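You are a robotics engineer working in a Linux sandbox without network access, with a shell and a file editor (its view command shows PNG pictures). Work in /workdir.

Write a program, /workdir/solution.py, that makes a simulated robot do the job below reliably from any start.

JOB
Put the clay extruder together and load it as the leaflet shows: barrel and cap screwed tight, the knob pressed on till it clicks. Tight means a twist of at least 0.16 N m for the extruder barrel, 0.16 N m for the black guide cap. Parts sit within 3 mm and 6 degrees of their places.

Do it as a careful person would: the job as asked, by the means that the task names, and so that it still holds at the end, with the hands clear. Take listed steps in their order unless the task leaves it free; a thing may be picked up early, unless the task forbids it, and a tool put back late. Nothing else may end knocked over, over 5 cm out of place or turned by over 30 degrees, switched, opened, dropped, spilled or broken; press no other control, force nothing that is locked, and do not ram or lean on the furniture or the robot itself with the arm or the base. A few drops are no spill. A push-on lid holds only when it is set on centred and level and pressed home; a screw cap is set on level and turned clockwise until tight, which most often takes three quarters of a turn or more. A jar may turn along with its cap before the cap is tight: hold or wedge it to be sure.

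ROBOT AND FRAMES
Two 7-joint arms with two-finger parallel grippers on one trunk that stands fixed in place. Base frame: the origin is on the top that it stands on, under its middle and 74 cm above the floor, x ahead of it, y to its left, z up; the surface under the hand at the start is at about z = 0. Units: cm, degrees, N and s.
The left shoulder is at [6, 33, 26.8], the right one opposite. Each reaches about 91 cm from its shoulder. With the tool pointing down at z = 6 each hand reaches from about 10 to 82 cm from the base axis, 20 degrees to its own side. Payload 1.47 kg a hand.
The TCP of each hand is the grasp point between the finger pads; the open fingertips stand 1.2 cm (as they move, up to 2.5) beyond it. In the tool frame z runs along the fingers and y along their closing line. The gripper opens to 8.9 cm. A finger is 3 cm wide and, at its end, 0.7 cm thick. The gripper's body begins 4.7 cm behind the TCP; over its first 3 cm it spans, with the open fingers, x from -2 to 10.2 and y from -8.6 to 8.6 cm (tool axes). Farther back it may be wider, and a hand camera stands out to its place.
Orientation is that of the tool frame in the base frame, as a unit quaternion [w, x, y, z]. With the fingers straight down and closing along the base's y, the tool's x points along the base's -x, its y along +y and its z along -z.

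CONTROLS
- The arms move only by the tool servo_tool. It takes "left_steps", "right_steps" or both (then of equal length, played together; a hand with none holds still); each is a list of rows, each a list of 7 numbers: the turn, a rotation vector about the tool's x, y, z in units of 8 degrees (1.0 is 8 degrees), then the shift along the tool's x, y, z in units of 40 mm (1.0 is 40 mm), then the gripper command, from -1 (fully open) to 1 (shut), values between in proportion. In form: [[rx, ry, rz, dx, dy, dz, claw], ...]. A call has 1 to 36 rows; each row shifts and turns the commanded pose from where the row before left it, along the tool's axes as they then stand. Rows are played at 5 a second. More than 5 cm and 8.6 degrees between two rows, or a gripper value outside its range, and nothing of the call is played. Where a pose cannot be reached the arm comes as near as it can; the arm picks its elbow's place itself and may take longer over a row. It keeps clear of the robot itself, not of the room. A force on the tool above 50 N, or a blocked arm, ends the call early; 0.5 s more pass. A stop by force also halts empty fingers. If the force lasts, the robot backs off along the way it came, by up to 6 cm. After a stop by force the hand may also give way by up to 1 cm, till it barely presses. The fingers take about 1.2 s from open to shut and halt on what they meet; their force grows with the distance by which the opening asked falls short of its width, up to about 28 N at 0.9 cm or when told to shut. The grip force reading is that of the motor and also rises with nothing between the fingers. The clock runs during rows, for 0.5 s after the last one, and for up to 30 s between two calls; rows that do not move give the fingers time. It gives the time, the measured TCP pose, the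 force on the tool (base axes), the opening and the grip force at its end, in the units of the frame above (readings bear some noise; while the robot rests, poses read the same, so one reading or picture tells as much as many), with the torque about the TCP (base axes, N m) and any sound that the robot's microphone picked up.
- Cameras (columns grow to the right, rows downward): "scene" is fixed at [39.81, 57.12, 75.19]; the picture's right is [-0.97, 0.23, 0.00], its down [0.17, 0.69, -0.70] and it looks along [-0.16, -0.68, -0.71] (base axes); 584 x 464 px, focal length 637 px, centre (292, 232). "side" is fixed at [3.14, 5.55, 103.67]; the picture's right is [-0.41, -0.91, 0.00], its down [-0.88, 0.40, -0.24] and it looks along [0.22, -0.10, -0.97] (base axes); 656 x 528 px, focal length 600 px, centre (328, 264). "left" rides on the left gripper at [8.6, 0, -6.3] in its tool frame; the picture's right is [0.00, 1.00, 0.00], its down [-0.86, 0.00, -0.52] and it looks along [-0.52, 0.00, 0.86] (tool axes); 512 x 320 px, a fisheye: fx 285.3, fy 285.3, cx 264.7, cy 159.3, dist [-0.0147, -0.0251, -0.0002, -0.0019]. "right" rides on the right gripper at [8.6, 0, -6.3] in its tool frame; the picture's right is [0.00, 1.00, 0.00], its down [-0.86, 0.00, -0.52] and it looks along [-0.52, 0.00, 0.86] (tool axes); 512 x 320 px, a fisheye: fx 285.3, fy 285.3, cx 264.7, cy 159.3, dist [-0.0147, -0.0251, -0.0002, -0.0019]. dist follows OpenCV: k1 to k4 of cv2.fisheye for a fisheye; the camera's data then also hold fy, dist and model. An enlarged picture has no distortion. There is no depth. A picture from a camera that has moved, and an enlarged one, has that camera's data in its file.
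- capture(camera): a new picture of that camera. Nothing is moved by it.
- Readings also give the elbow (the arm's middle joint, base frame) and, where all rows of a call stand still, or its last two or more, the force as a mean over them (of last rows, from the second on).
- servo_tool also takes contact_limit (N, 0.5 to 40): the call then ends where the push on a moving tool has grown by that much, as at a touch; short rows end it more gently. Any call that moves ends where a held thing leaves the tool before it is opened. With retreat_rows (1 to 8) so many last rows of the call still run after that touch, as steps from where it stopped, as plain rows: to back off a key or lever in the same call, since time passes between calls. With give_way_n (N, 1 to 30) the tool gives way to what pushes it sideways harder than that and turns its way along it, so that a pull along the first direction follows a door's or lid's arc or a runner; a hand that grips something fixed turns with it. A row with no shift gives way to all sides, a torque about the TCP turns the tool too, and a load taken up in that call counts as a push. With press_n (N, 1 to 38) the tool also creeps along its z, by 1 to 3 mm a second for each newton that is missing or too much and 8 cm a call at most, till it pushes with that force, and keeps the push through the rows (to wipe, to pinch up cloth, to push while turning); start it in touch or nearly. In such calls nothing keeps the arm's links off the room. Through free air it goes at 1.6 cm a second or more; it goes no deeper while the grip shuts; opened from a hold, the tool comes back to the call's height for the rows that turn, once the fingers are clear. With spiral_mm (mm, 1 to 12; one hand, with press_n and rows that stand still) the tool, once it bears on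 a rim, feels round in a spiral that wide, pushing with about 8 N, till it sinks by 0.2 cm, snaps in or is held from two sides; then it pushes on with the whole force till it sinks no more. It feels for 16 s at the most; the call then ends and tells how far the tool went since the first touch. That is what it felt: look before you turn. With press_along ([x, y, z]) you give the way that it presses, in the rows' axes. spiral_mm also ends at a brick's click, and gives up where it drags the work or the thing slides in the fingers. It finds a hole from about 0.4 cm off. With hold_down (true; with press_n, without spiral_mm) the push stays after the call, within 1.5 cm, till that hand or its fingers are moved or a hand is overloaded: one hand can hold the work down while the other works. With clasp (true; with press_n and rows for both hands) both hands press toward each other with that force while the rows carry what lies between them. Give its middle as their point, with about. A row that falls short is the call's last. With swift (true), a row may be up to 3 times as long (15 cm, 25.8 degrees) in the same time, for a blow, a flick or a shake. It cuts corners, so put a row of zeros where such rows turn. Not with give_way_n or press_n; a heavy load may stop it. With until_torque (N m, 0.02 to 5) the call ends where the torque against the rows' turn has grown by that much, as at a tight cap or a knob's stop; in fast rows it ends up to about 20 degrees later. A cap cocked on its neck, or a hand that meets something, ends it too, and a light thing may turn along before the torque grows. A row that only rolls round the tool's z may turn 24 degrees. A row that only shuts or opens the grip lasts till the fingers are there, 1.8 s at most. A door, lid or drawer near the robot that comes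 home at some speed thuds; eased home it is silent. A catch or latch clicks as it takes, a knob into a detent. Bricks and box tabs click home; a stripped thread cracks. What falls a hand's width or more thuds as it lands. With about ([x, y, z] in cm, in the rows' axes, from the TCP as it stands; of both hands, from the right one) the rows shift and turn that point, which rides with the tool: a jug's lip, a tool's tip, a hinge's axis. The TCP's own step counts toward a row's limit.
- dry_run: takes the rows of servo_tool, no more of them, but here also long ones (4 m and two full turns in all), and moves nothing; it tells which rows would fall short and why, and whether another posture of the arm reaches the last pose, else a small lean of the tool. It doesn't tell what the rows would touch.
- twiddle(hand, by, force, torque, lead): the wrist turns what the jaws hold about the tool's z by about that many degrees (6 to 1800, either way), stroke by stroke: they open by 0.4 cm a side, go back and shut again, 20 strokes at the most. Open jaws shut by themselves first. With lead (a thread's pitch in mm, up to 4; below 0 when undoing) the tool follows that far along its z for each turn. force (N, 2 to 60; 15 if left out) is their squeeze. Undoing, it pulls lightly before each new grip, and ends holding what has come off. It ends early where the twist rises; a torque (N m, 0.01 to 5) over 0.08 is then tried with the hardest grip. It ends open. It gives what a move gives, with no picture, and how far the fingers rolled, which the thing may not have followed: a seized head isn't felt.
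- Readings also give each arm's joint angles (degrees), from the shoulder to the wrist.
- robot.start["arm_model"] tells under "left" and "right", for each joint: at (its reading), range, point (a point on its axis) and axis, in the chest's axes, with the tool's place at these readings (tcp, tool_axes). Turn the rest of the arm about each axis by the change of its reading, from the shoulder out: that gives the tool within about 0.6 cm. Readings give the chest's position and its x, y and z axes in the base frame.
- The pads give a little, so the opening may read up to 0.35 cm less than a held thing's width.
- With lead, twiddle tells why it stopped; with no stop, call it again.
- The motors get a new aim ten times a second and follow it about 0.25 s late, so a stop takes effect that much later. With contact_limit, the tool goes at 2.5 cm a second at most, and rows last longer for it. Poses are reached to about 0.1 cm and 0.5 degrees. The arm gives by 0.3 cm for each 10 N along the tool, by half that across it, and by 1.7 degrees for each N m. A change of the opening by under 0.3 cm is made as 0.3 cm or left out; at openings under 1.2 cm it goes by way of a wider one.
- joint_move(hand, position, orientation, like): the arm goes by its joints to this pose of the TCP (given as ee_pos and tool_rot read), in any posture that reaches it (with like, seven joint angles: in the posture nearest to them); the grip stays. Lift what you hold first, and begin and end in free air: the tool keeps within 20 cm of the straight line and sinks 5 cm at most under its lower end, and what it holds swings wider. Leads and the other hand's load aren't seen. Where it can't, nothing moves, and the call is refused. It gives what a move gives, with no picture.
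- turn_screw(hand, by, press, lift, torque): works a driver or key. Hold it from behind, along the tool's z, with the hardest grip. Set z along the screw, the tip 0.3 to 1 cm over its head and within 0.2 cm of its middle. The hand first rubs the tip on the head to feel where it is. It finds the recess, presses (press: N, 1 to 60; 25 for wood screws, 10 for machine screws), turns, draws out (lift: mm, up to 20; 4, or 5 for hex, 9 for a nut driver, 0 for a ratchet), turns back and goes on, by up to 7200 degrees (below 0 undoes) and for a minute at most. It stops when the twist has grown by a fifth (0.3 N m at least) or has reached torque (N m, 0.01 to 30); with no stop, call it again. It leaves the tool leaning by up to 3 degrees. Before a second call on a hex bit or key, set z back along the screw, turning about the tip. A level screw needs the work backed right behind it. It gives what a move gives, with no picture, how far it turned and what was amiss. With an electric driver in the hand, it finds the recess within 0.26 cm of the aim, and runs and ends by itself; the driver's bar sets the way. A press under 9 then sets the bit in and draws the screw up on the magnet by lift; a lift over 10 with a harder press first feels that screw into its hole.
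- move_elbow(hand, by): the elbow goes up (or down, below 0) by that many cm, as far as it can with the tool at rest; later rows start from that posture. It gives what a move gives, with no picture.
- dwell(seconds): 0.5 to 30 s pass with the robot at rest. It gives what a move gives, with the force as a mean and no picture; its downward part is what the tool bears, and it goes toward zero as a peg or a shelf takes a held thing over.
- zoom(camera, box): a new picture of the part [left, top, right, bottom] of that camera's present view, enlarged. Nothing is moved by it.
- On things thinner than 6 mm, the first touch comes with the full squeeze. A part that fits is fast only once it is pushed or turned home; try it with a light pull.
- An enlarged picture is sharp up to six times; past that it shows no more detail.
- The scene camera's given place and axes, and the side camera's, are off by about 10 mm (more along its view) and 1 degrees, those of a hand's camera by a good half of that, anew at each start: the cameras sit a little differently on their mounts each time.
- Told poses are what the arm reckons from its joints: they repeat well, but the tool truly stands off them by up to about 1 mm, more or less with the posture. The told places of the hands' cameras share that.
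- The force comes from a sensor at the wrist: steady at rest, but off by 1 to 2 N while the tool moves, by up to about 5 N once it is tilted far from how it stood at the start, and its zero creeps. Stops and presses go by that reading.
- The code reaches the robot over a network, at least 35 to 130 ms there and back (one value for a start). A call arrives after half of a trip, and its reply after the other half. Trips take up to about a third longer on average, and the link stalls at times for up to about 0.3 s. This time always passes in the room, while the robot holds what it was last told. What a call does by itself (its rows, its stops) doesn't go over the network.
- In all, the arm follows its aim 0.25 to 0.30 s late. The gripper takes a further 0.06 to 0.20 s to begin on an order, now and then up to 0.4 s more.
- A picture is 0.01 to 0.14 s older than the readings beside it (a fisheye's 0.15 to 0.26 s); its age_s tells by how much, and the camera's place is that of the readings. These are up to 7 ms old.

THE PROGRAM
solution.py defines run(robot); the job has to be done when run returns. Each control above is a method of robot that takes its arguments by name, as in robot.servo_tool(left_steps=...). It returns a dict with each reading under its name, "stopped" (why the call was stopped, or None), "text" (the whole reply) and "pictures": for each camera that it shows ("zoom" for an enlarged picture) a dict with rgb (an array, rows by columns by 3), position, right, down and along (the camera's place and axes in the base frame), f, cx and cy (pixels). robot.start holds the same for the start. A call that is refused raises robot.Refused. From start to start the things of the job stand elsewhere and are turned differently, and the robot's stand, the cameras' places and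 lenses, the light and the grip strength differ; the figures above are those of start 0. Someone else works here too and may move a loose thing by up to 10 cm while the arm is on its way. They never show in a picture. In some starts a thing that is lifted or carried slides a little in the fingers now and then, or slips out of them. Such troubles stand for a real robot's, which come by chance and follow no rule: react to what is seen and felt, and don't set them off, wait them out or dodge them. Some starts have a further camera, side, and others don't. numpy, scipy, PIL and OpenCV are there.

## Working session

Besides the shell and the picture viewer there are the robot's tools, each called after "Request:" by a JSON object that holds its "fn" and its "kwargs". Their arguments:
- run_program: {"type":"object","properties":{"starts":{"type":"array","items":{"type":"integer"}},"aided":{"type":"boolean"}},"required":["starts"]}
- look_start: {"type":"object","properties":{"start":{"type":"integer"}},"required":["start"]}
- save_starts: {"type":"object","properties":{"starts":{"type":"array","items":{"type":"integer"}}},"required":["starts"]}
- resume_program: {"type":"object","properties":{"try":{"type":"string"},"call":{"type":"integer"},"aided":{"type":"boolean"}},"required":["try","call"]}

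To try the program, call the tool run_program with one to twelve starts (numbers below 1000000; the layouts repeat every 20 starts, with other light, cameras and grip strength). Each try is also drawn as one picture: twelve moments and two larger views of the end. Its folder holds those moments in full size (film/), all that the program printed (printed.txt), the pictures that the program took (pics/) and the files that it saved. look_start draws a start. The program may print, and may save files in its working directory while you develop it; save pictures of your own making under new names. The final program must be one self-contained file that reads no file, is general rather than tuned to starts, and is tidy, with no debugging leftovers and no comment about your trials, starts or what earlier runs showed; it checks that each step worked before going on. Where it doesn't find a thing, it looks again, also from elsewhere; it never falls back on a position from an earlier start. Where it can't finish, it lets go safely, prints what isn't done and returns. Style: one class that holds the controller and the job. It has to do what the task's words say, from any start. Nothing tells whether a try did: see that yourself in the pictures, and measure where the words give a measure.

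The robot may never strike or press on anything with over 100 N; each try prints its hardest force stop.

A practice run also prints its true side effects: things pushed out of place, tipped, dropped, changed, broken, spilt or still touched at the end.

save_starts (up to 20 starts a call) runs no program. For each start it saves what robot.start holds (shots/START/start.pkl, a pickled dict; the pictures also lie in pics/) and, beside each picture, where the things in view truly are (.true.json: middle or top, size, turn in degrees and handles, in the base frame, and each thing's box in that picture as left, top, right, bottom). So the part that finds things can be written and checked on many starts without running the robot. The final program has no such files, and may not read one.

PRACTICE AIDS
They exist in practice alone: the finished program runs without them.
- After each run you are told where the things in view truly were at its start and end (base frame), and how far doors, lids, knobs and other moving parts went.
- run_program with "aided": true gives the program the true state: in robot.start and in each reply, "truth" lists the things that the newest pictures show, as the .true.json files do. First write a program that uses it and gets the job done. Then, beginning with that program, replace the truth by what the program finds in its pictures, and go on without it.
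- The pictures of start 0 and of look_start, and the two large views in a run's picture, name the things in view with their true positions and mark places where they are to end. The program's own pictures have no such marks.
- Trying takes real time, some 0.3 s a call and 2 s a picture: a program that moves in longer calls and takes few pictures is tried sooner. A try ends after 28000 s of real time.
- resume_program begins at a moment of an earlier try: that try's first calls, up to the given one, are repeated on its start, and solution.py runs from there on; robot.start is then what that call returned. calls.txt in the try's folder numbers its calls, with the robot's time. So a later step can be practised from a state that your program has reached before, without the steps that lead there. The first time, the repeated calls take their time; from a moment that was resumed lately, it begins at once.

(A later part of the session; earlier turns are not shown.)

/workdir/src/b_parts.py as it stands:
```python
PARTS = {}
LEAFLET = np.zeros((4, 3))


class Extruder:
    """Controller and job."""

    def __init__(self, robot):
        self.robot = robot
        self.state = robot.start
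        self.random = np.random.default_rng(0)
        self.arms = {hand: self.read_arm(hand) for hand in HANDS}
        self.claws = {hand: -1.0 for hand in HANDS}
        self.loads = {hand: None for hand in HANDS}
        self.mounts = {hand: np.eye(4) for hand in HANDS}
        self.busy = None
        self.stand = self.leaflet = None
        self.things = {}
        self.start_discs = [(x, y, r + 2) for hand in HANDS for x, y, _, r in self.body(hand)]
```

View /workdir/tmp/g.png

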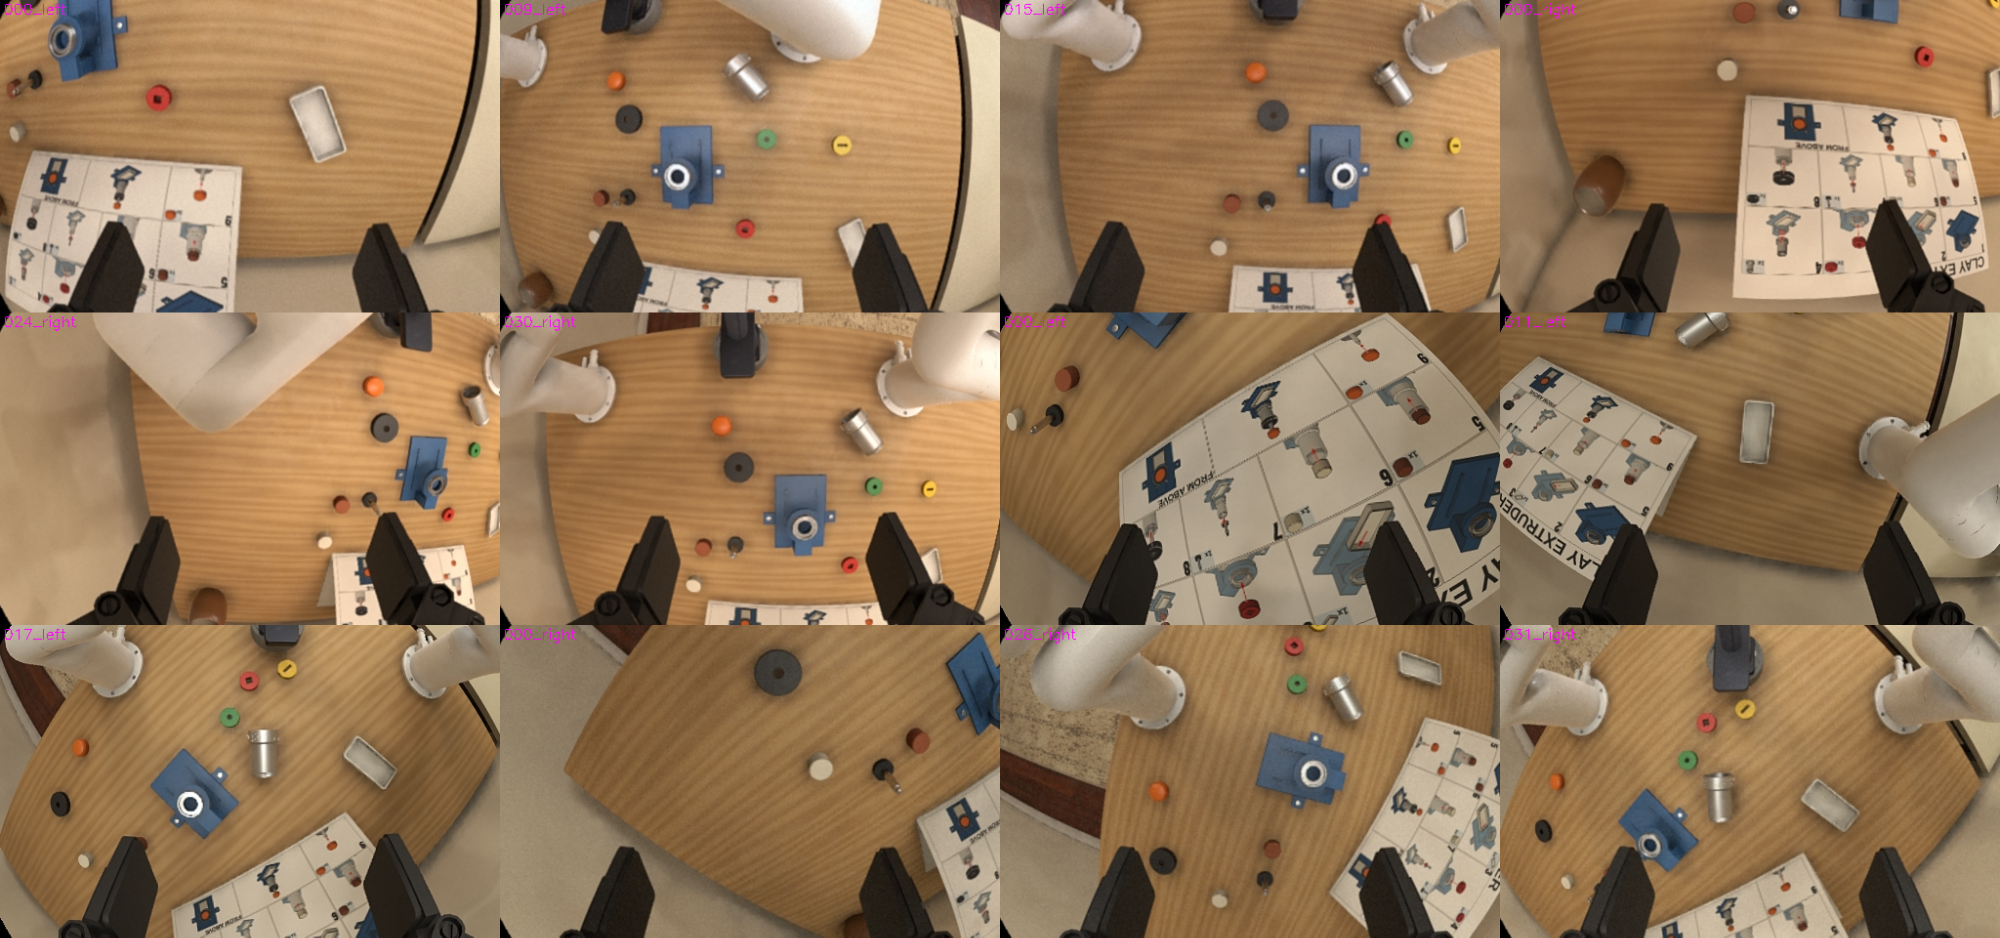

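Request:
{"fn": "run_program", "kwargs": {"starts": [20,21,22,23,24,25,26,27,28,29,30,31], "aided": true}}

```text
start 20: the program ran to its end; ended at 26 s after 26 calls; force stops 0; side effects: none; picture: runs/009_start20/film.png
truly, at the start (base frame, cm): catch dish middle [37.3, 8.9, 0.9], turned -112.0 degrees; red die middle [13.4, -1.9, 0.7], turned 41.0 degrees; brown clay plug middle [44.9, -19.8, 1.2], turned -171.0 degrees; white clay plug middle [20.6, 2.8, 1.2], turned -40.0 degrees; plunger middle [38.3, -15.2, 3.4], turned 167.0 degrees; extruder barrel middle [6.5, 20.8, 2.5], turned -11.0 degrees; black guide cap middle [38.1, -28.6, 0.8], turned 108.0 degrees; orange palm knob middle [22.8, -42.7, 1.1], turned 57.0 degrees; clay extruder leaflet middle [61.1, -0.9, 13.3], turned -84.0 degrees; green die middle [26.5, 11.0, 0.7], turned -90.0 degrees; yellow die middle [27.5, 25.0, 0.7], turned -90.0 degrees
truly, at the end (base frame, cm): catch dish middle [37.3, 8.9, 0.9], turned -112.0 degrees; red die middle [13.4, -1.9, 0.7], turned 41.0 degrees; brown clay plug middle [44.9, -19.8, 1.2], turned -171.0 degrees; white clay plug middle [20.6, 2.8, 1.2], turned -40.0 degrees; plunger middle [38.3, -15.2, 3.4], turned 167.0 degrees; extruder barrel middle [6.5, 20.8, 2.5], turned -11.0 degrees; black guide cap middle [38.1, -28.6, 0.8], turned 108.0 degrees; orange palm knob middle [22.8, -42.7, 1.1], turned 57.0 degrees; green die middle [26.5, 11.0, 0.7], turned -90.0 degrees
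[  35.7   -9.5    4.2  113.6    0.7   75.9 -140.3] [  82.5  -52.2  -41.   119.5  -32.1  102.5 -133.3]
[-2.000e-01 -2.980e+01  1.000e-01  7.460e+01  3.000e-01  6.030e+01
 -1.335e+02] [ 40.46 -33.01  85.5 ] 4.9
left (30, 24, 0) 5 4.5 [ -22.  -51.   28.  119.   32.  111. -114.] 0.03
left (30, -4, 0) 22 1.1 [  46.    9.   -0.   74.   19.  114. -129.] 0.06
right (30, -24, 0) 17 1.6 [   5.  -25.   -0.  108.   16.  116. -140.] 0.05
right (22, 4, 0) 24 0.7 [  54.   -2.   -0.   88.   21.  108. -122.] 0.06
25.9

start 21: the program ran to its end; ended at 25 s after 26 calls; force stops 0; side effects: none; picture: runs/009_start21/film.png
truly, at the start (base frame, cm): catch dish middle [44.2, 23.4, 0.9], turned -174.0 degrees; red die middle [27.3, 0.3, 0.7], turned 161.0 degrees; brown clay plug middle [15.6, 4.3, 1.2], turned -47.0 degrees; white clay plug middle [23.2, -29.0, 1.2], turned -95.0 degrees; plunger middle [26.7, -19.3, 3.4], turned 105.0 degrees; extruder barrel middle [43.2, 2.9, 2.5], turned -91.0 degrees; black guide cap middle [41.3, -31.8, 0.8], turned 56.0 degrees; orange palm knob middle [42.0, -16.8, 1.1], turned -157.0 degrees; green die middle [26.5, 6.0, 0.7], turned -90.0 degrees; clay extruder leaflet middle [63.2, -13.5, 13.3], turned -94.0 degrees; yellow die middle [27.5, 20.0, 0.7], turned -90.0 degrees
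truly, at the end (base frame, cm): catch dish middle [44.2, 23.4, 0.9], turned -174.0 degrees; red die middle [27.3, 0.3, 0.7], turned 161.0 degrees; brown clay plug middle [15.6, 4.3, 1.2], turned -47.0 degrees; white clay plug middle [23.2, -29.0, 1.2], turned -95.0 degrees; plunger middle [26.7, -19.3, 3.4], turned 105.0 degrees; extruder barrel middle [43.2, 2.9, 2.5], turned -91.0 degrees; black guide cap middle [41.3, -31.8, 0.8], turned 56.0 degrees; orange palm knob middle [42.0, -16.8, 1.1], turned -157.0 degrees; green die middle [26.5, 6.0, 0.7], turned -90.0 degrees; yellow die middle [27.5, 20.0, 0.7], turned -90.0 degrees
[  32.5   -9.1    7.5  115.3    1.3   73.7 -140.5] [  76.7  -37.4  -43.9  123.   -25.    86.2 -139. ]
[ 4.000e-01 -2.970e+01 -1.000e-01  7.450e+01 -3.000e-01  6.030e+01
 -1.389e+02] [ 40.47 -32.99  85.49] 5.9
left (30, 24, 0) 5 4.5 [ -22.  -51.   28.  119.   32.  111. -114.] 0.05
left (30, -4, 0) 23 1.1 [  46.    9.   -0.   74.   19.  114. -128.] 0.05
right (30, -24, 0) 16 1.6 [   5.  -25.   -0.  108.   16.  116. -140.] 0.05
right (22, 4, 0) 24 0.7 [  54.   -2.   -0.   88.   21.  108. -122.] 0.06
24.9

start 22: the program ran to its end; ended at 32 s after 27 calls; force stops 0; side effects: none; picture: runs/009_start22/film.png
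truly, at the start (base frame, cm): catch dish middle [44.5, 31.7, 0.9], turned -19.0 degrees; red die middle [33.3, 5.3, 0.7], turned -33.0 degrees; brown clay plug middle [32.4, -38.6, 1.2], turned 87.0 degrees; white clay plug middle [43.1, -9.2, 1.2], turned -100.0 degrees; plunger middle [27.0, -41.7, 3.4], turned 102.0 degrees; extruder barrel middle [42.4, 16.8, 2.5], turned 5.0 degrees; black guide cap middle [34.8, -21.5, 0.8], turned -156.0 degrees; orange palm knob middle [17.0, -14.5, 1.1], turned 102.0 degrees; clay extruder leaflet middle [59.2, -1.1, 13.3], turned -90.0 degrees; green die middle [26.5, 6.0, 0.7], turned -90.0 degrees; yellow die middle [27.5, 20.0, 0.7], turned -90.0 degrees
truly, at the end (base frame, cm): catch dish middle [44.5, 31.7, 0.9], turned -19.0 degrees; red die middle [33.3, 5.3, 0.7], turned -33.0 degrees; brown clay plug middle [32.4, -38.6, 1.2], turned 87.0 degrees; white clay plug middle [43.1, -9.2, 1.2], turned -100.0 degrees; plunger middle [27.0, -41.7, 3.4], turned 102.0 degrees; extruder barrel middle [42.4, 16.8, 2.5], turned 5.0 degrees; black guide cap middle [34.8, -21.5, 0.8], turned -156.0 degrees; orange palm knob middle [17.0, -14.5, 1.1], turned 102.0 degrees; green die middle [26.5, 6.0, 0.7], turned -90.0 degrees
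[  31.     8.3    9.1   89.5   -1.3   82.3 -139.8] [-85.1 -36.3  11.5 126.9   6.8  89.  104.1]
[ 21.2 -29.9   1.2  74.7   3.3  60.3 102.2] [ 37.2  -18.46  85.5 ] 8.3
left (30, 24, 0) 7 4.6 [ -22.  -51.   28.  119.   32.  111. -114.] 0.03
left (30, -4, 0) 24 1.1 [  46.    9.   -0.   74.   19.  114. -128.] 0.06
right (30, -24, 0) 15 3.1 [  27.  -50.   -0.  125.    5.  115. -151.] 0.05
right (22, 4, 0) 24 0.9 [  54.   -2.   -0.   88.   21.  108. -122.] 0.06
31.8

start 23: the program ran to its end; ended at 33 s after 24 calls; force stops 0; side effects: none; picture: runs/009_start23/film.png
truly, at the start (base frame, cm): catch dish middle [14.3, 20.1, 0.9], turned 22.0 degrees; red die middle [40.3, -4.5, 0.7], turned 89.0 degrees; brown clay plug middle [44.4, 12.9, 1.2], turned -22.0 degrees; white clay plug middle [21.6, -2.2, 1.2], turned 90.0 degrees; plunger middle [17.3, -10.9, 3.4], turned 125.0 degrees; extruder barrel middle [41.0, 31.2, 2.5], turned 0.0 degrees; black guide cap middle [12.6, 6.9, 0.8], turned -111.0 degrees; orange palm knob middle [42.1, -19.0, 1.1], turned -132.0 degrees; yellow die middle [27.5, 35.0, 0.7], turned -90.0 degrees; clay extruder leaflet middle [63.6, 7.0, 13.3], turned -89.0 degrees; green die middle [26.5, 21.0, 0.7], turned -90.0 degrees
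truly, at the end (base frame, cm): catch dish middle [14.3, 20.1, 0.9], turned 22.0 degrees; red die middle [40.3, -4.5, 0.7], turned 89.0 degrees; brown clay plug middle [44.4, 12.9, 1.2], turned -22.0 degrees; white clay plug middle [21.6, -2.2, 1.2], turned 90.0 degrees; plunger middle [17.3, -10.9, 3.4], turned 125.0 degrees; extruder barrel middle [41.0, 31.2, 2.5], turned 0.0 degrees; black guide cap middle [12.6, 6.9, 0.8], turned -111.0 degrees; orange palm knob middle [42.1, -19.0, 1.1], turned -132.0 degrees
[  43.8  -36.5  -32.   128.7  -18.5   83.6 -160.8] [  27.8    8.3   11.9   84.6   -1.7   87.3 -140.2]
[  25.5  -19.8   -0.3   59.8    0.    60.2 -140.4] [ 39.3  -17.43  90.45] 5.9
left (30, 24, 0) 24 1.1 [  55.  -24.  -30.  103.    1.  120. -150.] 0.05
left (30, -4, 0) 24 0.8 [  46.    9.   -0.   74.   19.  114. -129.] 0.05
right (30, -24, 0) 7 5.0 [-46. -65.  24. 121.  20. 129. 155.] 0.02
right (22, 4, 0) 24 2.3 [  54.   -2.   -0.   88.   21.  108. -122.] 0.05
32.6

start 24: the program ran to its end; ended at 23 s after 23 calls; force stops 0; side effects: none; picture: runs/009_start24/film.png
truly, at the start (base frame, cm): catch dish middle [48.3, 29.0, 0.9], turned 101.0 degrees; red die middle [16.1, 10.4, 0.7], turned -37.0 degrees; brown clay plug middle [44.2, 2.0, 1.2], turned -145.0 degrees; white clay plug middle [43.4, -24.3, 1.2], turned -82.0 degrees; plunger middle [43.3, -5.4, 3.4], turned 16.0 degrees; extruder barrel middle [34.8, 16.4, 2.5], turned -118.0 degrees; black guide cap middle [22.9, -23.6, 0.8], turned 52.0 degrees; orange palm knob middle [44.4, -17.8, 1.1], turned 94.0 degrees; clay extruder leaflet middle [58.1, -6.7, 13.3], turned -90.0 degrees; green die middle [26.5, 16.0, 0.7], turned -90.0 degrees; yellow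 die middle [27.5, 30.0, 0.7], turned -90.0 degrees
truly, at the end (base frame, cm): catch dish middle [48.3, 29.0, 0.9], turned 101.0 degrees; red die middle [16.1, 10.4, 0.7], turned -37.0 degrees; brown clay plug middle [44.2, 2.0, 1.2], turned -145.0 degrees; white clay plug middle [43.4, -24.3, 1.2], turned -82.0 degrees; plunger middle [43.3, -5.4, 3.4], turned 16.0 degrees; extruder barrel middle [34.8, 16.4, 2.5], turned -118.0 degrees; black guide cap middle [22.9, -23.6, 0.8], turned 52.0 degrees; orange palm knob middle [44.4, -17.8, 1.1], turned 94.0 degrees; green die middle [26.5, 16.0, 0.7], turned -90.0 degrees
[  61.8  -33.1  -25.1  128.   -13.1   82.5 -137.8] [  82.6  -24.   -50.4  122.3  -19.    74.3 -140. ]
[  13.5  -29.7   -0.4   74.4   -1.4   60.5 -140.1] [ 39.69 -25.83  85.52] 5.7
left (30, 24, 0) 16 2.1 [  27.  -50.   -0.  125.    5.  115. -151.] 0.06
left (30, -4, 0) 22 0.9 [  46.    9.   -0.   74.   19.  114. -129.] 0.05
right (30, -24, 0) 14 2.2 [  27.  -50.   -0.  125.    5.  115. -151.] 0.04
right (22, 4, 0) 24 0.9 [  54.   -2.   -0.   88.   21.  108. -122.] 0.06
22.8

start 25: the program ran to its end; ended at 34 s after 25 calls; force stops 0; side effects: none; picture: runs/009_start25/film.png
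truly, at the start (base frame, cm): catch dish middle [36.2, 27.9, 0.9], turned 153.0 degrees; red die middle [21.0, 11.0, 0.7], turned 100.0 degrees; brown clay plug middle [15.6, -26.4, 1.2], turned -179.0 degrees; white clay plug middle [31.2, -21.2, 1.2], turned -171.0 degrees; plunger middle [33.3, 18.4, 3.4], turned 88.0 degrees; extruder barrel middle [36.1, 41.8, 2.5], turned 92.0 degrees; black guide cap middle [30.2, -5.9, 0.8], turned 67.0 degrees; orange palm knob middle [40.6, -2.7, 1.1], turned -44.0 degrees; clay extruder leaflet middle [57.6, 13.6, 13.3], turned -88.0 degrees; green die middle [26.5, 21.0, 0.7], turned -90.0 degrees; yellow die middle [27.5, 35.0, 0.7], turned -90.0 degrees
truly, at the end (base frame, cm): catch dish middle [36.2, 27.9, 0.9], turned 153.0 degrees; red die middle [21.0, 11.0, 0.7], turned 100.0 degrees; brown clay plug middle [15.6, -26.4, 1.2], turned -179.0 degrees; white clay plug middle [31.2, -21.2, 1.2], turned -171.0 degrees; plunger middle [33.3, 18.4, 3.4], turned 88.0 degrees; extruder barrel middle [36.1, 41.8, 2.5], turned 92.0 degrees; black guide cap middle [30.2, -5.9, 0.8], turned 67.0 degrees; orange palm knob middle [40.6, -2.7, 1.1], turned -44.0 degrees
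[  77.4  -32.   -46.8  126.5  -23.4   77.7 -139.4] [  44.   -14.    -5.7  118.1   -1.4   75.8 -141.2]
[  25.9  -19.8   -0.6   59.5    0.    60.5 -141.6] [ 39.21 -17.58  90.49] 6.6
left (30, 24, 0) 21 1.3 [  55.  -24.  -30.  103.    1.  120. -150.] 0.06
left (30, -4, 0) 22 0.8 [  46.    9.   -0.   74.   19.  114. -128.] 0.06
right (30, -24, 0) 4 4.9 [-46. -65.  24. 121.  20. 129. 155.] 0.03
right (22, 4, 0) 24 2.3 [  54.   -2.   -0.   88.   21.  108. -122.] 0.06
33.4

start 26: the program ran to its end; ended at 43 s after 26 calls; force stops 0; side effects: none; picture: runs/009_start26/film.png
truly, at the start (base frame, cm): catch dish middle [41.9, 32.0, 0.9], turned 39.0 degrees; red die middle [21.3, -7.8, 0.7], turned -44.0 degrees; brown clay plug middle [17.4, 9.1, 1.2], turned 79.0 degrees; white clay plug middle [39.8, -18.0, 1.2], turned 106.0 degrees; plunger middle [42.9, 5.3, 3.4], turned 100.0 degrees; extruder barrel middle [18.8, 22.0, 2.5], turned -7.0 degrees; black guide cap middle [31.4, -23.9, 0.8], turned -149.0 degrees; orange palm knob middle [17.7, -20.9, 1.1], turned -60.0 degrees; green die middle [26.5, 16.0, 0.7], turned -90.0 degrees; yellow die middle [27.5, 30.0, 0.7], turned -90.0 degrees; clay extruder leaflet middle [61.8, -8.4, 13.3], turned -78.0 degrees
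truly, at the end (base frame, cm): catch dish middle [41.9, 32.0, 0.9], turned 39.0 degrees; red die middle [21.3, -7.8, 0.7], turned -44.0 degrees; brown clay plug middle [17.4, 9.1, 1.2], turned 79.0 degrees; white clay plug middle [39.8, -18.0, 1.2], turned 106.0 degrees; plunger middle [42.9, 5.3, 3.4], turned 100.0 degrees; extruder barrel middle [18.8, 22.0, 2.5], turned -7.0 degrees; black guide cap middle [31.4, -23.9, 0.8], turned -149.0 degrees; orange palm knob middle [17.7, -20.9, 1.1], turned -60.0 degrees; green die middle [26.5, 16.0, 0.7], turned -90.0 degrees
[  38.   -21.4  -16.2  126.8   -6.1   73.9 -155.4] [  59.3  -21.6  -20.5  115.    -7.4   85.3 -139.3]
[  26.4  -30.3   -0.6   75.6   -0.9   59.4 -139.1] [ 37.23 -18.53  85.47] 6.8
left (30, 24, 0) 20 3.8 [-74. -47.  49. 100.  23. 134. 152.] 0.05
left (30, -4, 0) 22 2.4 [  46.    9.   -0.   74.   19.  114. -128.] 0.09
right (30, -24, 0) 10 4.8 [-46. -65.  24. 121.  20. 129. 155.] 0.05
right (22, 4, 0) 24 2.3 [  54.   -2.   -0.   88.   21.  108. -122.] 0.06
42.7

start 27: the program ran to its end; ended at 35 s after 28 calls; force stops 0; side effects: none; picture: runs/009_start27/film.png
truly, at the start (base frame, cm): catch dish middle [26.4, 17.7, 0.9], turned 144.0 degrees; red die middle [11.2, -5.3, 0.7], turned 12.0 degrees; brown clay plug middle [42.5, -28.1, 1.2], turned -96.0 degrees; white clay plug middle [46.9, -42.7, 1.2], turned -115.0 degrees; plunger middle [47.7, -32.7, 3.4], turned -169.0 degrees; extruder barrel middle [24.6, -2.8, 2.5], turned 2.0 degrees; black guide cap middle [34.4, -48.8, 0.8], turned -43.0 degrees; orange palm knob middle [22.2, -41.4, 1.1], turned 27.0 degrees; clay extruder leaflet middle [55.0, 0.0, 13.3], turned -59.0 degrees; green die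 middle [18.0, -8.8, 0.7], turned -45.0 degrees; yellow die middle [8.8, 1.8, 0.7], turned -45.0 degrees
truly, at the end (base frame, cm): catch dish middle [26.4, 17.7, 0.9], turned 144.0 degrees; red die middle [11.2, -5.3, 0.7], turned 12.0 degrees; brown clay plug middle [42.5, -28.1, 1.2], turned -96.0 degrees; white clay plug middle [46.9, -42.7, 1.2], turned -115.0 degrees; plunger middle [47.7, -32.7, 3.4], turned -169.0 degrees; extruder barrel middle [24.6, -2.8, 2.5], turned 2.0 degrees; black guide cap middle [34.4, -48.8, 0.8], turned -43.0 degrees; orange palm knob middle [22.2, -41.4, 1.1], turned 27.0 degrees; yellow die middle [8.8, 1.8, 0.7], turned -45.0 degrees; green die middle [18.0, -8.8, 0.7], turned -45.0 degrees
[  41.     6.7   10.1   92.8   -1.2   80.6 -128.7] [-52.1 -42.7  20.5 127.4  13.8  93.3 144.2]
[  9.9 -30.    0.6  74.8   2.   60.2 143.1] [ 39.59 -25.9   85.53] 8.7
left (30, 24, 0) 4 4.6 [ -22.  -51.   28.  120.   32.  111. -114.] 0.02
left (30, -4, 0) 19 1.9 [  65.  -12.   -0.  100.    9.   96. -114.] 0.04
right (30, -24, 0) 18 2.9 [ 33. -22.   0. 106. -13. 118. 149.] 0.07
right (22, 4, 0) 23 1.7 [  54.   -2.   -0.   88.   21.  108. -122.] 0.04
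34.5

start 28: the program ran to its end; ended at 35 s after 25 calls; force stops 0; side effects: none; picture: runs/009_start28/film.png
truly, at the start (base frame, cm): catch dish middle [46.0, 30.5, 0.9], turned -71.0 degrees; red die middle [17.0, 7.4, 0.7], turned -114.0 degrees; brown clay plug middle [17.6, -4.3, 1.2], turned 111.0 degrees; white clay plug middle [36.3, -29.1, 1.2], turned 13.0 degrees; plunger middle [18.9, -26.6, 3.4], turned -132.0 degrees; extruder barrel middle [39.9, -7.9, 2.5], turned -30.0 degrees; black guide cap middle [42.5, 7.7, 0.8], turned 113.0 degrees; orange palm knob middle [28.7, -11.4, 1.1], turned 28.0 degrees; green die middle [26.5, 16.0, 0.7], turned -90.0 degrees; clay extruder leaflet middle [60.3, -11.6, 13.3], turned -84.0 degrees; yellow die middle [27.5, 30.0, 0.7], turned -90.0 degrees
truly, at the end (base frame, cm): catch dish middle [46.0, 30.5, 0.9], turned -71.0 degrees; red die middle [17.0, 7.4, 0.7], turned -114.0 degrees; brown clay plug middle [17.6, -4.3, 1.2], turned 111.0 degrees; white clay plug middle [36.3, -29.1, 1.2], turned 13.0 degrees; plunger middle [18.9, -26.6, 3.4], turned -132.0 degrees; extruder barrel middle [39.9, -7.9, 2.5], turned -30.0 degrees; black guide cap middle [42.5, 7.7, 0.8], turned 113.0 degrees; orange palm knob middle [28.7, -11.4, 1.1], turned 28.0 degrees; green die middle [26.5, 16.0, 0.7], turned -90.0 degrees
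[  61.5  -27.7  -23.7  122.8  -10.8   83.  -138.3] [  58.   -22.4  -19.6  114.1   -7.4   87.1 -139.9]
[  26.3  -29.9   -0.5   74.9   -1.    60.  -139.7] [ 37.24 -18.4   85.48] 8.1
left (30, 24, 0) 14 2.2 [  27.  -50.   -0.  125.    5.  115. -151.] 0.06
left (30, -4, 0) 21 1.6 [  46.    9.   -0.   74.   19.  114. -128.] 0.05
right (30, -24, 0) 10 4.9 [-46. -65.  24. 121.  20. 129. 155.] 0.05
right (22, 4, 0) 24 2.3 [  54.   -2.   -0.   88.   21.  108. -122.] 0.06
35.1

start 29: the program ran to its end; ended at 26 s after 26 calls; force stops 0; side effects: none; picture: runs/009_start29/film.png
truly, at the start (base frame, cm): catch dish middle [22.7, 31.9, 0.9], turned 56.0 degrees; red die middle [36.9, -2.7, 0.7], turned -39.0 degrees; brown clay plug middle [11.3, 2.2, 1.2], turned 177.0 degrees; white clay plug middle [20.0, -36.9, 1.2], turned -168.0 degrees; plunger middle [35.3, -21.2, 3.4], turned -58.0 degrees; extruder barrel middle [36.3, 9.2, 2.5], turned 13.0 degrees; black guide cap middle [32.0, -32.1, 0.8], turned 46.0 degrees; orange palm knob middle [6.0, -15.8, 1.1], turned -138.0 degrees; clay extruder leaflet middle [56.7, -9.3, 13.3], turned -85.0 degrees; green die middle [21.5, 6.0, 0.7], turned -90.0 degrees; yellow die middle [22.5, 20.0, 0.7], turned -90.0 degrees; stoneware crock middle [62.0, -58.0, 5.0], turned -90.0 degrees
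truly, at the end (base frame, cm): catch dish middle [22.7, 31.9, 0.9], turned 56.0 degrees; red die middle [36.9, -2.7, 0.7], turned -39.0 degrees; brown clay plug middle [11.3, 2.2, 1.2], turned 177.0 degrees; white clay plug middle [20.0, -36.9, 1.2], turned -168.0 degrees; plunger middle [35.3, -21.2, 3.4], turned -58.0 degrees; extruder barrel middle [36.3, 9.2, 2.5], turned 13.0 degrees; black guide cap middle [32.0, -32.1, 0.8], turned 46.0 degrees; orange palm knob middle [6.0, -15.8, 1.1], turned -138.0 degrees; green die middle [21.5, 6.0, 0.7], turned -90.0 degrees; yellow die middle [22.5, 20.0, 0.7], turned -90.0 degrees
[  45.9  -10.7   -5.9  118.1   -1.1   72.6 -139.5] [  76.4  -24.4  -66.7  117.4  -23.3   74.1 -161.5]
[   0.9  -30.    -0.2   75.1   -0.8   59.8 -149.7] [ 40.48 -32.9   85.47] 6.3
left (30, 24, 0) 7 4.6 [ -22.  -51.   28.  119.   32.  111. -114.] 0.03
left (30, -4, 0) 24 1.1 [  46.    9.   -0.   74.   19.  114. -128.] 0.06
right (30, -24, 0) 19 1.7 [   5.  -25.   -0.  108.   16.  116. -140.] 0.06
right (22, 4, 0) 24 0.7 [  54.   -2.   -0.   88.   21.  108. -122.] 0.06
26.1

start 30: the program ran to its end; ended at 27 s after 26 calls; force stops 0; side effects: none; picture: runs/009_start30/film.png
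truly, at the start (base frame, cm): catch dish middle [41.3, 14.2, 0.9], turned 154.0 degrees; red die middle [43.4, -1.2, 0.7], turned -28.0 degrees; brown clay plug middle [41.0, -12.8, 1.2], turned -79.0 degrees; white clay plug middle [25.3, -22.9, 1.2], turned 80.0 degrees; plunger middle [39.2, -20.8, 3.4], turned 155.0 degrees; extruder barrel middle [33.0, 33.2, 2.5], turned -27.0 degrees; black guide cap middle [11.7, -4.2, 0.8], turned -112.0 degrees; orange palm knob middle [17.6, -29.3, 1.1], turned -75.0 degrees; clay extruder leaflet middle [60.4, 5.0, 13.3], turned -83.0 degrees; green die middle [26.5, 11.0, 0.7], turned -90.0 degrees; yellow die middle [27.5, 25.0, 0.7], turned -90.0 degrees
truly, at the end (base frame, cm): catch dish middle [41.3, 14.2, 0.9], turned 154.0 degrees; red die middle [43.4, -1.2, 0.7], turned -28.0 degrees; brown clay plug middle [41.0, -12.8, 1.2], turned -79.0 degrees; white clay plug middle [25.3, -22.9, 1.2], turned 80.0 degrees; plunger middle [39.2, -20.8, 3.4], turned 155.0 degrees; extruder barrel middle [33.0, 33.2, 2.5], turned -27.0 degrees; black guide cap middle [11.7, -4.2, 0.8], turned -112.0 degrees; orange palm knob middle [17.6, -29.3, 1.1], turned -75.0 degrees; green die middle [26.5, 11.0, 0.7], turned -90.0 degrees
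[  37.3  -12.9    0.7  119.     0.2   73.9 -142. ] [  60.3  -37.6  -23.2  122.7  -13.9   92.6 -139. ]
[  26.5  -29.6   -0.6   74.2   -1.    60.8 -138.7] [ 37.26 -18.47  85.46] 5.6
left (30, 24, 0) 7 4.5 [ -22.  -51.   28.  120.   32.  111. -114.] 0.04
left (30, -4, 0) 21 1.3 [  46.    9.   -0.   74.   19.  114. -129.] 0.04
right (30, -24, 0) 12 2.1 [  27.  -50.   -0.  125.    5.  115. -151.] 0.05
right (22, 4, 0) 24 0.9 [  54.   -2.   -0.   88.   21.  108. -122.] 0.06
26.4

start 31: the program ran to its end; ended at 37 s after 26 calls; force stops 0; side effects: none; picture: runs/009_start31/film.png
truly, at the start (base frame, cm): catch dish middle [41.2, 38.4, 0.9], turned 35.0 degrees; red die middle [11.4, 25.3, 0.7], turned 122.0 degrees; brown clay plug middle [49.9, 1.7, 1.2], turned 106.0 degrees; white clay plug middle [41.0, -14.5, 1.2], turned -91.0 degrees; plunger middle [23.0, -3.2, 3.4], turned 16.0 degrees; extruder barrel middle [43.4, 18.6, 2.5], turned 3.0 degrees; black guide cap middle [23.2, -11.6, 0.8], turned 30.0 degrees; orange palm knob middle [31.5, -29.8, 1.1], turned -78.0 degrees; clay extruder leaflet middle [63.3, 0.8, 13.3], turned -90.0 degrees; green die middle [26.5, 21.0, 0.7], turned -90.0 degrees; yellow die middle [27.5, 35.0, 0.7], turned -90.0 degrees; stoneware crock middle [67.0, -43.0, 5.0], turned -90.0 degrees
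truly, at the end (base frame, cm): catch dish middle [41.2, 38.4, 0.9], turned 35.0 degrees; red die middle [11.4, 25.3, 0.7], turned 122.0 degrees; brown clay plug middle [49.9, 1.7, 1.2], turned 106.0 degrees; white clay plug middle [41.0, -14.5, 1.2], turned -91.0 degrees; plunger middle [23.0, -3.2, 3.4], turned 16.0 degrees; extruder barrel middle [43.4, 18.6, 2.5], turned 3.0 degrees; black guide cap middle [23.2, -11.6, 0.8], turned 30.0 degrees; orange palm knob middle [31.5, -29.8, 1.1], turned -78.0 degrees
[  81.8  -49.9  -43.4  123.2  -32.1   96.3 -133.5] [  36.7   -6.8   -7.8  118.    -1.    68.7 -150.6]
[  26.2  -20.1   -0.4   60.2   -1.3   59.9 -149.5] [ 39.15 -17.51  90.55] 6.5
left (30, 24, 0) 22 1.3 [  55.  -24.  -30.  103.    1.  120. -150.] 0.09
left (30, -4, 0) 24 0.8 [  46.    9.   -0.   74.   19.  114. -128.] 0.05
right (30, -24, 0) 11 5.0 [-46. -65.  24. 121.  20. 129. 155.] 0.03
right (22, 4, 0) 24 2.3 [  54.   -2.   -0.   88.   21.  108. -122.] 0.06
36.7
```

```bash
cd /workdir && sed -i 's/^    print(hand,point.*$//; s/^    print(e.joints.*$//; s/; print(e.joints(.right.).*$//; s/^    print(e.state.*$//' dev/p6.py && cat src/a_head.py src/b_parts.py src/c_motion.py dev/p6.py > solution.py && python3 -c "import ast;ast.parse(open('solution.py').read())" && tail -15 solution.py
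```

```text
    self.travel(hand,plans[0][2]); self.rest()
def run(robot):
    e=Extruder(robot); log=[]

    for h in HANDS:
        e.move(h,moved(e.tool(h),(0,0,max(34-e.tool(h)[2,3],0))))
    e.park('right')
    for h,pts in (('left',((30,24,0),(30,-4,0))),('right',((30,-24,0),(22,4,0)))):
        for p in pts:
            aim(e,h,p,52,(25,10))
            pic=e.call('capture',camera=h)['pictures'][h]
            z=e.call('zoom',camera=h,box=[105,0,425,320])
            log.append(dict(hand=h,pic=pic,zoom=z['pictures']['zoom'],st={k:v for k,v in e.state.items() if k!='pictures'},truth=z.get('truth')))

    pickle.dump(log,open('log.pkl','wb'))
```

Request:
{"fn": "run_program", "kwargs": {"starts": [32,33,34,35,36,37,38,39], "aided": true}}

```text
start 32: the program ran to its end; ended at 35 s after 25 calls; force stops 0; side effects: none; picture: runs/010_start32/film.png
truly, at the start (base frame, cm): catch dish middle [41.0, 28.6, 0.9], turned -66.0 degrees; red die middle [13.5, 11.4, 0.7], turned -39.0 degrees; brown clay plug middle [22.2, -26.5, 1.2], turned 94.0 degrees; white clay plug middle [10.3, -0.5, 1.2], turned 132.0 degrees; plunger middle [31.1, 15.1, 3.4], turned 84.0 degrees; extruder barrel middle [40.2, 2.2, 2.5], turned 95.0 degrees; black guide cap middle [25.5, -19.2, 0.8], turned -135.0 degrees; orange palm knob middle [27.2, -35.0, 1.1], turned -36.0 degrees; clay extruder leaflet middle [58.4, -3.1, 13.3], turned -99.0 degrees; green die middle [21.5, 11.0, 0.7], turned -90.0 degrees; yellow die middle [22.5, 25.0, 0.7], turned -90.0 degrees
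truly, at the end (base frame, cm): catch dish middle [41.0, 28.6, 0.9], turned -66.0 degrees; red die middle [13.5, 11.4, 0.7], turned -39.0 degrees; brown clay plug middle [22.2, -26.5, 1.2], turned 94.0 degrees; white clay plug middle [10.3, -0.5, 1.2], turned 132.0 degrees; plunger middle [31.1, 15.1, 3.4], turned 84.0 degrees; extruder barrel middle [40.2, 2.2, 2.5], turned 95.0 degrees; black guide cap middle [25.5, -19.2, 0.8], turned -135.0 degrees; orange palm knob middle [27.2, -35.0, 1.1], turned -36.0 degrees; green die middle [21.5, 11.0, 0.7], turned -90.0 degrees

start 33: the program ran to its end; ended at 36 s after 24 calls; force stops 0; side effects: none; picture: runs/010_start33/film.png
truly, at the start (base frame, cm): catch dish middle [27.7, 40.8, 0.9], turned 129.0 degrees; red die middle [29.0, -1.9, 0.7], turned 86.0 degrees; brown clay plug middle [14.4, -12.4, 1.2], turned 81.0 degrees; white clay plug middle [13.0, -21.2, 1.2], turned -140.0 degrees; plunger middle [6.8, 10.6, 3.4], turned 171.0 degrees; extruder barrel middle [31.4, 17.2, 2.5], turned 102.0 degrees; black guide cap middle [27.1, -13.2, 0.8], turned -40.0 degrees; orange palm knob middle [18.4, -28.9, 1.1], turned -67.0 degrees; clay extruder leaflet middle [51.2, 2.7, 13.3], turned -90.0 degrees; yellow die middle [17.5, 35.0, 0.7], turned -90.0 degrees; stoneware crock middle [57.0, -43.0, 5.0], turned -90.0 degrees
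truly, at the end (base frame, cm): catch dish middle [27.7, 40.8, 0.9], turned 129.0 degrees; red die middle [29.0, -1.9, 0.7], turned 86.0 degrees; brown clay plug middle [14.4, -12.4, 1.2], turned 81.0 degrees; white clay plug middle [13.0, -21.2, 1.2], turned -140.0 degrees; plunger middle [6.8, 10.6, 3.4], turned 171.0 degrees; extruder barrel middle [31.4, 17.2, 2.5], turned 102.0 degrees; black guide cap middle [27.1, -13.2, 0.8], turned -40.0 degrees; orange palm knob middle [18.4, -28.9, 1.1], turned -67.0 degrees; clay extruder leaflet middle [51.2, 2.7, 13.3], turned -90.0 degrees

start 34: the program ran to its end; ended at 29 s after 26 calls; force stops 0; side effects: none; picture: runs/010_start34/film.png
truly, at the start (base frame, cm): catch dish middle [36.9, 30.7, 0.9], turned -100.0 degrees; red die middle [17.3, -3.1, 0.7], turned -68.0 degrees; brown clay plug middle [23.2, 12.5, 1.2], turned -89.0 degrees; white clay plug middle [40.9, -41.9, 1.2], turned 179.0 degrees; plunger middle [17.1, -10.9, 3.4], turned 79.0 degrees; extruder barrel middle [20.2, -19.5, 2.5], turned -60.0 degrees; black guide cap middle [30.9, -33.9, 0.8], turned 114.0 degrees; orange palm knob middle [44.4, -33.9, 1.1], turned 55.0 degrees; clay extruder leaflet middle [54.5, -6.5, 13.3], turned -102.0 degrees; green die middle [26.5, 6.0, 0.7], turned -90.0 degrees; yellow die middle [27.5, 20.0, 0.7], turned -90.0 degrees
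truly, at the end (base frame, cm): catch dish middle [36.9, 30.7, 0.9], turned -100.0 degrees; red die middle [17.3, -3.1, 0.7], turned -68.0 degrees; brown clay plug middle [23.2, 12.5, 1.2], turned -89.0 degrees; white clay plug middle [40.9, -41.9, 1.2], turned 179.0 degrees; plunger middle [17.1, -10.9, 3.4], turned 79.0 degrees; extruder barrel middle [20.2, -19.5, 2.5], turned -60.0 degrees; black guide cap middle [30.9, -33.9, 0.8], turned 114.0 degrees; orange palm knob middle [44.4, -33.9, 1.1], turned 55.0 degrees; green die middle [26.5, 6.0, 0.7], turned -90.0 degrees

start 35: the program ran to its end; ended at 35 s after 25 calls; force stops 0; side effects: none; picture: runs/010_start35/film.png
truly, at the start (base frame, cm): catch dish middle [47.6, 44.5, 0.9], turned -65.0 degrees; red die middle [43.5, 22.1, 0.7], turned 168.0 degrees; brown clay plug middle [38.4, -8.2, 1.2], turned 73.0 degrees; white clay plug middle [47.2, -11.0, 1.2], turned -122.0 degrees; plunger middle [38.0, -1.8, 3.4], turned 174.0 degrees; extruder barrel middle [15.9, 22.6, 2.5], turned 42.0 degrees; black guide cap middle [22.4, -0.7, 0.8], turned -114.0 degrees; orange palm knob middle [14.6, -3.8, 1.1], turned -121.0 degrees; green die middle [26.5, 26.0, 0.7], turned -90.0 degrees; clay extruder leaflet middle [63.0, 11.8, 13.3], turned -94.0 degrees; yellow die middle [27.5, 40.0, 0.7], turned -90.0 degrees; stoneware crock middle [67.0, -38.0, 5.0], turned -90.0 degrees
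truly, at the end (base frame, cm): catch dish middle [47.6, 44.5, 0.9], turned -65.0 degrees; red die middle [43.5, 22.1, 0.7], turned 168.0 degrees; brown clay plug middle [38.4, -8.2, 1.2], turned 73.0 degrees; white clay plug middle [47.2, -11.0, 1.2], turned -122.0 degrees; plunger middle [38.0, -1.8, 3.4], turned 174.0 degrees; extruder barrel middle [15.9, 22.6, 2.5], turned 42.0 degrees; black guide cap middle [22.4, -0.7, 0.8], turned -114.0 degrees; orange palm knob middle [14.6, -3.8, 1.1], turned -121.0 degrees

start 36: the program ran to its end; ended at 24 s after 24 calls; force stops 0; side effects: none; picture: runs/010_start36/film.png
truly, at the start (base frame, cm): catch dish middle [46.4, 40.5, 0.9], turned 164.0 degrees; red die middle [10.3, 24.4, 0.7], turned -19.0 degrees; brown clay plug middle [39.9, 20.9, 1.2], turned 81.0 degrees; white clay plug middle [30.1, -11.0, 1.2], turned -76.0 degrees; plunger middle [44.4, -24.9, 3.4], turned 102.0 degrees; extruder barrel middle [34.5, 32.2, 2.5], turned -94.0 degrees; black guide cap middle [20.9, -32.0, 0.8], turned -10.0 degrees; orange palm knob middle [21.5, -12.6, 1.1], turned -131.0 degrees; clay extruder leaflet middle [58.4, 3.4, 13.3], turned -96.0 degrees; green die middle [26.5, 21.0, 0.7], turned -90.0 degrees; yellow die middle [27.5, 35.0, 0.7], turned -90.0 degrees
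truly, at the end (base frame, cm): catch dish middle [46.4, 40.5, 0.9], turned 164.0 degrees; red die middle [10.3, 24.4, 0.7], turned -19.0 degrees; brown clay plug middle [39.9, 20.9, 1.2], turned 81.0 degrees; white clay plug middle [30.1, -11.0, 1.2], turned -76.0 degrees; plunger middle [44.4, -24.9, 3.4], turned 102.0 degrees; extruder barrel middle [34.5, 32.2, 2.5], turned -94.0 degrees; black guide cap middle [20.9, -32.0, 0.8], turned -10.0 degrees; orange palm knob middle [21.5, -12.6, 1.1], turned -131.0 degrees

start 37: the program ran to its end; ended at 28 s after 27 calls; force stops 0; side effects: none; picture: runs/010_start37/film.png
truly, at the start (base frame, cm): catch dish middle [38.4, 32.4, 0.9], turned -19.0 degrees; red die middle [35.7, 17.2, 0.7], turned -47.0 degrees; brown clay plug middle [38.0, -23.1, 1.2], turned 36.0 degrees; white clay plug middle [30.8, -22.2, 1.2], turned 51.0 degrees; plunger middle [41.0, 4.0, 3.4], turned 95.0 degrees; extruder barrel middle [18.9, -6.5, 2.5], turned 141.0 degrees; black guide cap middle [19.6, -32.8, 0.8], turned 119.0 degrees; orange palm knob middle [45.7, -32.6, 1.1], turned -2.0 degrees; green die middle [26.5, 6.0, 0.7], turned -90.0 degrees; yellow die middle [27.5, 20.0, 0.7], turned -90.0 degrees; clay extruder leaflet middle [61.1, -19.1, 13.3], turned -88.0 degrees
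truly, at the end (base frame, cm): catch dish middle [38.4, 32.4, 0.9], turned -19.0 degrees; red die middle [35.7, 17.2, 0.7], turned -47.0 degrees; brown clay plug middle [38.0, -23.1, 1.2], turned 36.0 degrees; white clay plug middle [30.8, -22.2, 1.2], turned 51.0 degrees; plunger middle [41.0, 4.0, 3.4], turned 95.0 degrees; extruder barrel middle [18.9, -6.5, 2.5], turned 141.0 degrees; black guide cap middle [19.6, -32.8, 0.8], turned 119.0 degrees; orange palm knob middle [45.7, -32.6, 1.1], turned -2.0 degrees; green die middle [26.5, 6.0, 0.7], turned -90.0 degrees

start 38: the program ran to its end; ended at 31 s after 24 calls; force stops 0; side effects: none; picture: runs/010_start38/film.png
truly, at the start (base frame, cm): catch dish middle [28.2, 29.2, 0.9], turned 171.0 degrees; red die middle [10.1, 0.8, 0.7], turned 24.0 degrees; brown clay plug middle [36.2, -7.2, 1.2], turned -170.0 degrees; white clay plug middle [35.2, 4.5, 1.2], turned 119.0 degrees; plunger middle [14.8, -23.6, 3.4], turned -48.0 degrees; extruder barrel middle [26.9, -6.1, 2.5], turned 5.0 degrees; black guide cap middle [15.3, -11.0, 0.8], turned 174.0 degrees; orange palm knob middle [31.3, -15.1, 1.1], turned 141.0 degrees; clay extruder leaflet middle [51.7, -2.0, 13.3], turned -95.0 degrees; stoneware crock middle [57.0, -43.0, 5.0], turned -90.0 degrees; green die middle [16.5, 21.0, 0.7], turned -90.0 degrees; yellow die middle [17.5, 35.0, 0.7], turned -90.0 degrees
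truly, at the end (base frame, cm): catch dish middle [28.2, 29.2, 0.9], turned 171.0 degrees; red die middle [10.1, 0.8, 0.7], turned 24.0 degrees; brown clay plug middle [36.2, -7.2, 1.2], turned -170.0 degrees; white clay plug middle [35.2, 4.5, 1.2], turned 119.0 degrees; plunger middle [14.8, -23.6, 3.4], turned -48.0 degrees; extruder barrel middle [26.9, -6.1, 2.5], turned 5.0 degrees; black guide cap middle [15.3, -11.0, 0.8], turned 174.0 degrees; orange palm knob middle [31.3, -15.1, 1.1], turned 141.0 degrees

start 39: the program ran to its end; ended at 35 s after 26 calls; force stops 0; side effects: none; picture: runs/010_start39/film.png
truly, at the start (base frame, cm): catch dish middle [40.9, 13.7, 0.9], turned -103.0 degrees; red die middle [29.8, -16.0, 0.7], turned 87.0 degrees; brown clay plug middle [44.2, -21.4, 1.2], turned -106.0 degrees; white clay plug middle [35.7, -27.7, 1.2], turned 67.0 degrees; plunger middle [11.9, -12.5, 3.4], turned -86.0 degrees; extruder barrel middle [9.9, -2.8, 2.5], turned -105.0 degrees; black guide cap middle [44.0, 0.5, 0.8], turned -9.0 degrees; orange palm knob middle [24.2, -39.6, 1.1], turned 172.0 degrees; green die middle [26.5, 11.0, 0.7], turned -90.0 degrees; yellow die middle [27.5, 25.0, 0.7], turned -90.0 degrees; clay extruder leaflet middle [60.2, -10.5, 13.3], turned -94.0 degrees
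truly, at the end (base frame, cm): catch dish middle [40.9, 13.7, 0.9], turned -103.0 degrees; red die middle [29.8, -16.0, 0.7], turned 87.0 degrees; brown clay plug middle [44.2, -21.4, 1.2], turned -106.0 degrees; white clay plug middle [35.7, -27.7, 1.2], turned 67.0 degrees; plunger middle [11.9, -12.5, 3.4], turned -86.0 degrees; extruder barrel middle [9.9, -2.8, 2.5], turned -105.0 degrees; black guide cap middle [44.0, 0.5, 0.8], turned -9.0 degrees; orange palm knob middle [24.2, -39.6, 1.1], turned 172.0 degrees; green die middle [26.5, 11.0, 0.7], turned -90.0 degrees
```

```bash
cd /workdir && python3 - <<'E'
import pickle,glob,cv2,numpy as np
ims=[]
for d in sorted(glob.glob('runs/009_*')+glob.glob('runs/010_*')):
    log=pickle.load(open(d+'/log.pkl','rb'))
    im=log[1]['pic']['rgb'][...,::-1].copy(); cv2.putText(im,d[-2:],(3,20),0,0.7,(255,0,255),2); ims.append(im)
g=np.vstack([np.hstack(ims[r:r+4]) for r in range(0,20,4)])
cv2.imwrite('tmp/g.png',g)
E
```

```text
(no output)
```

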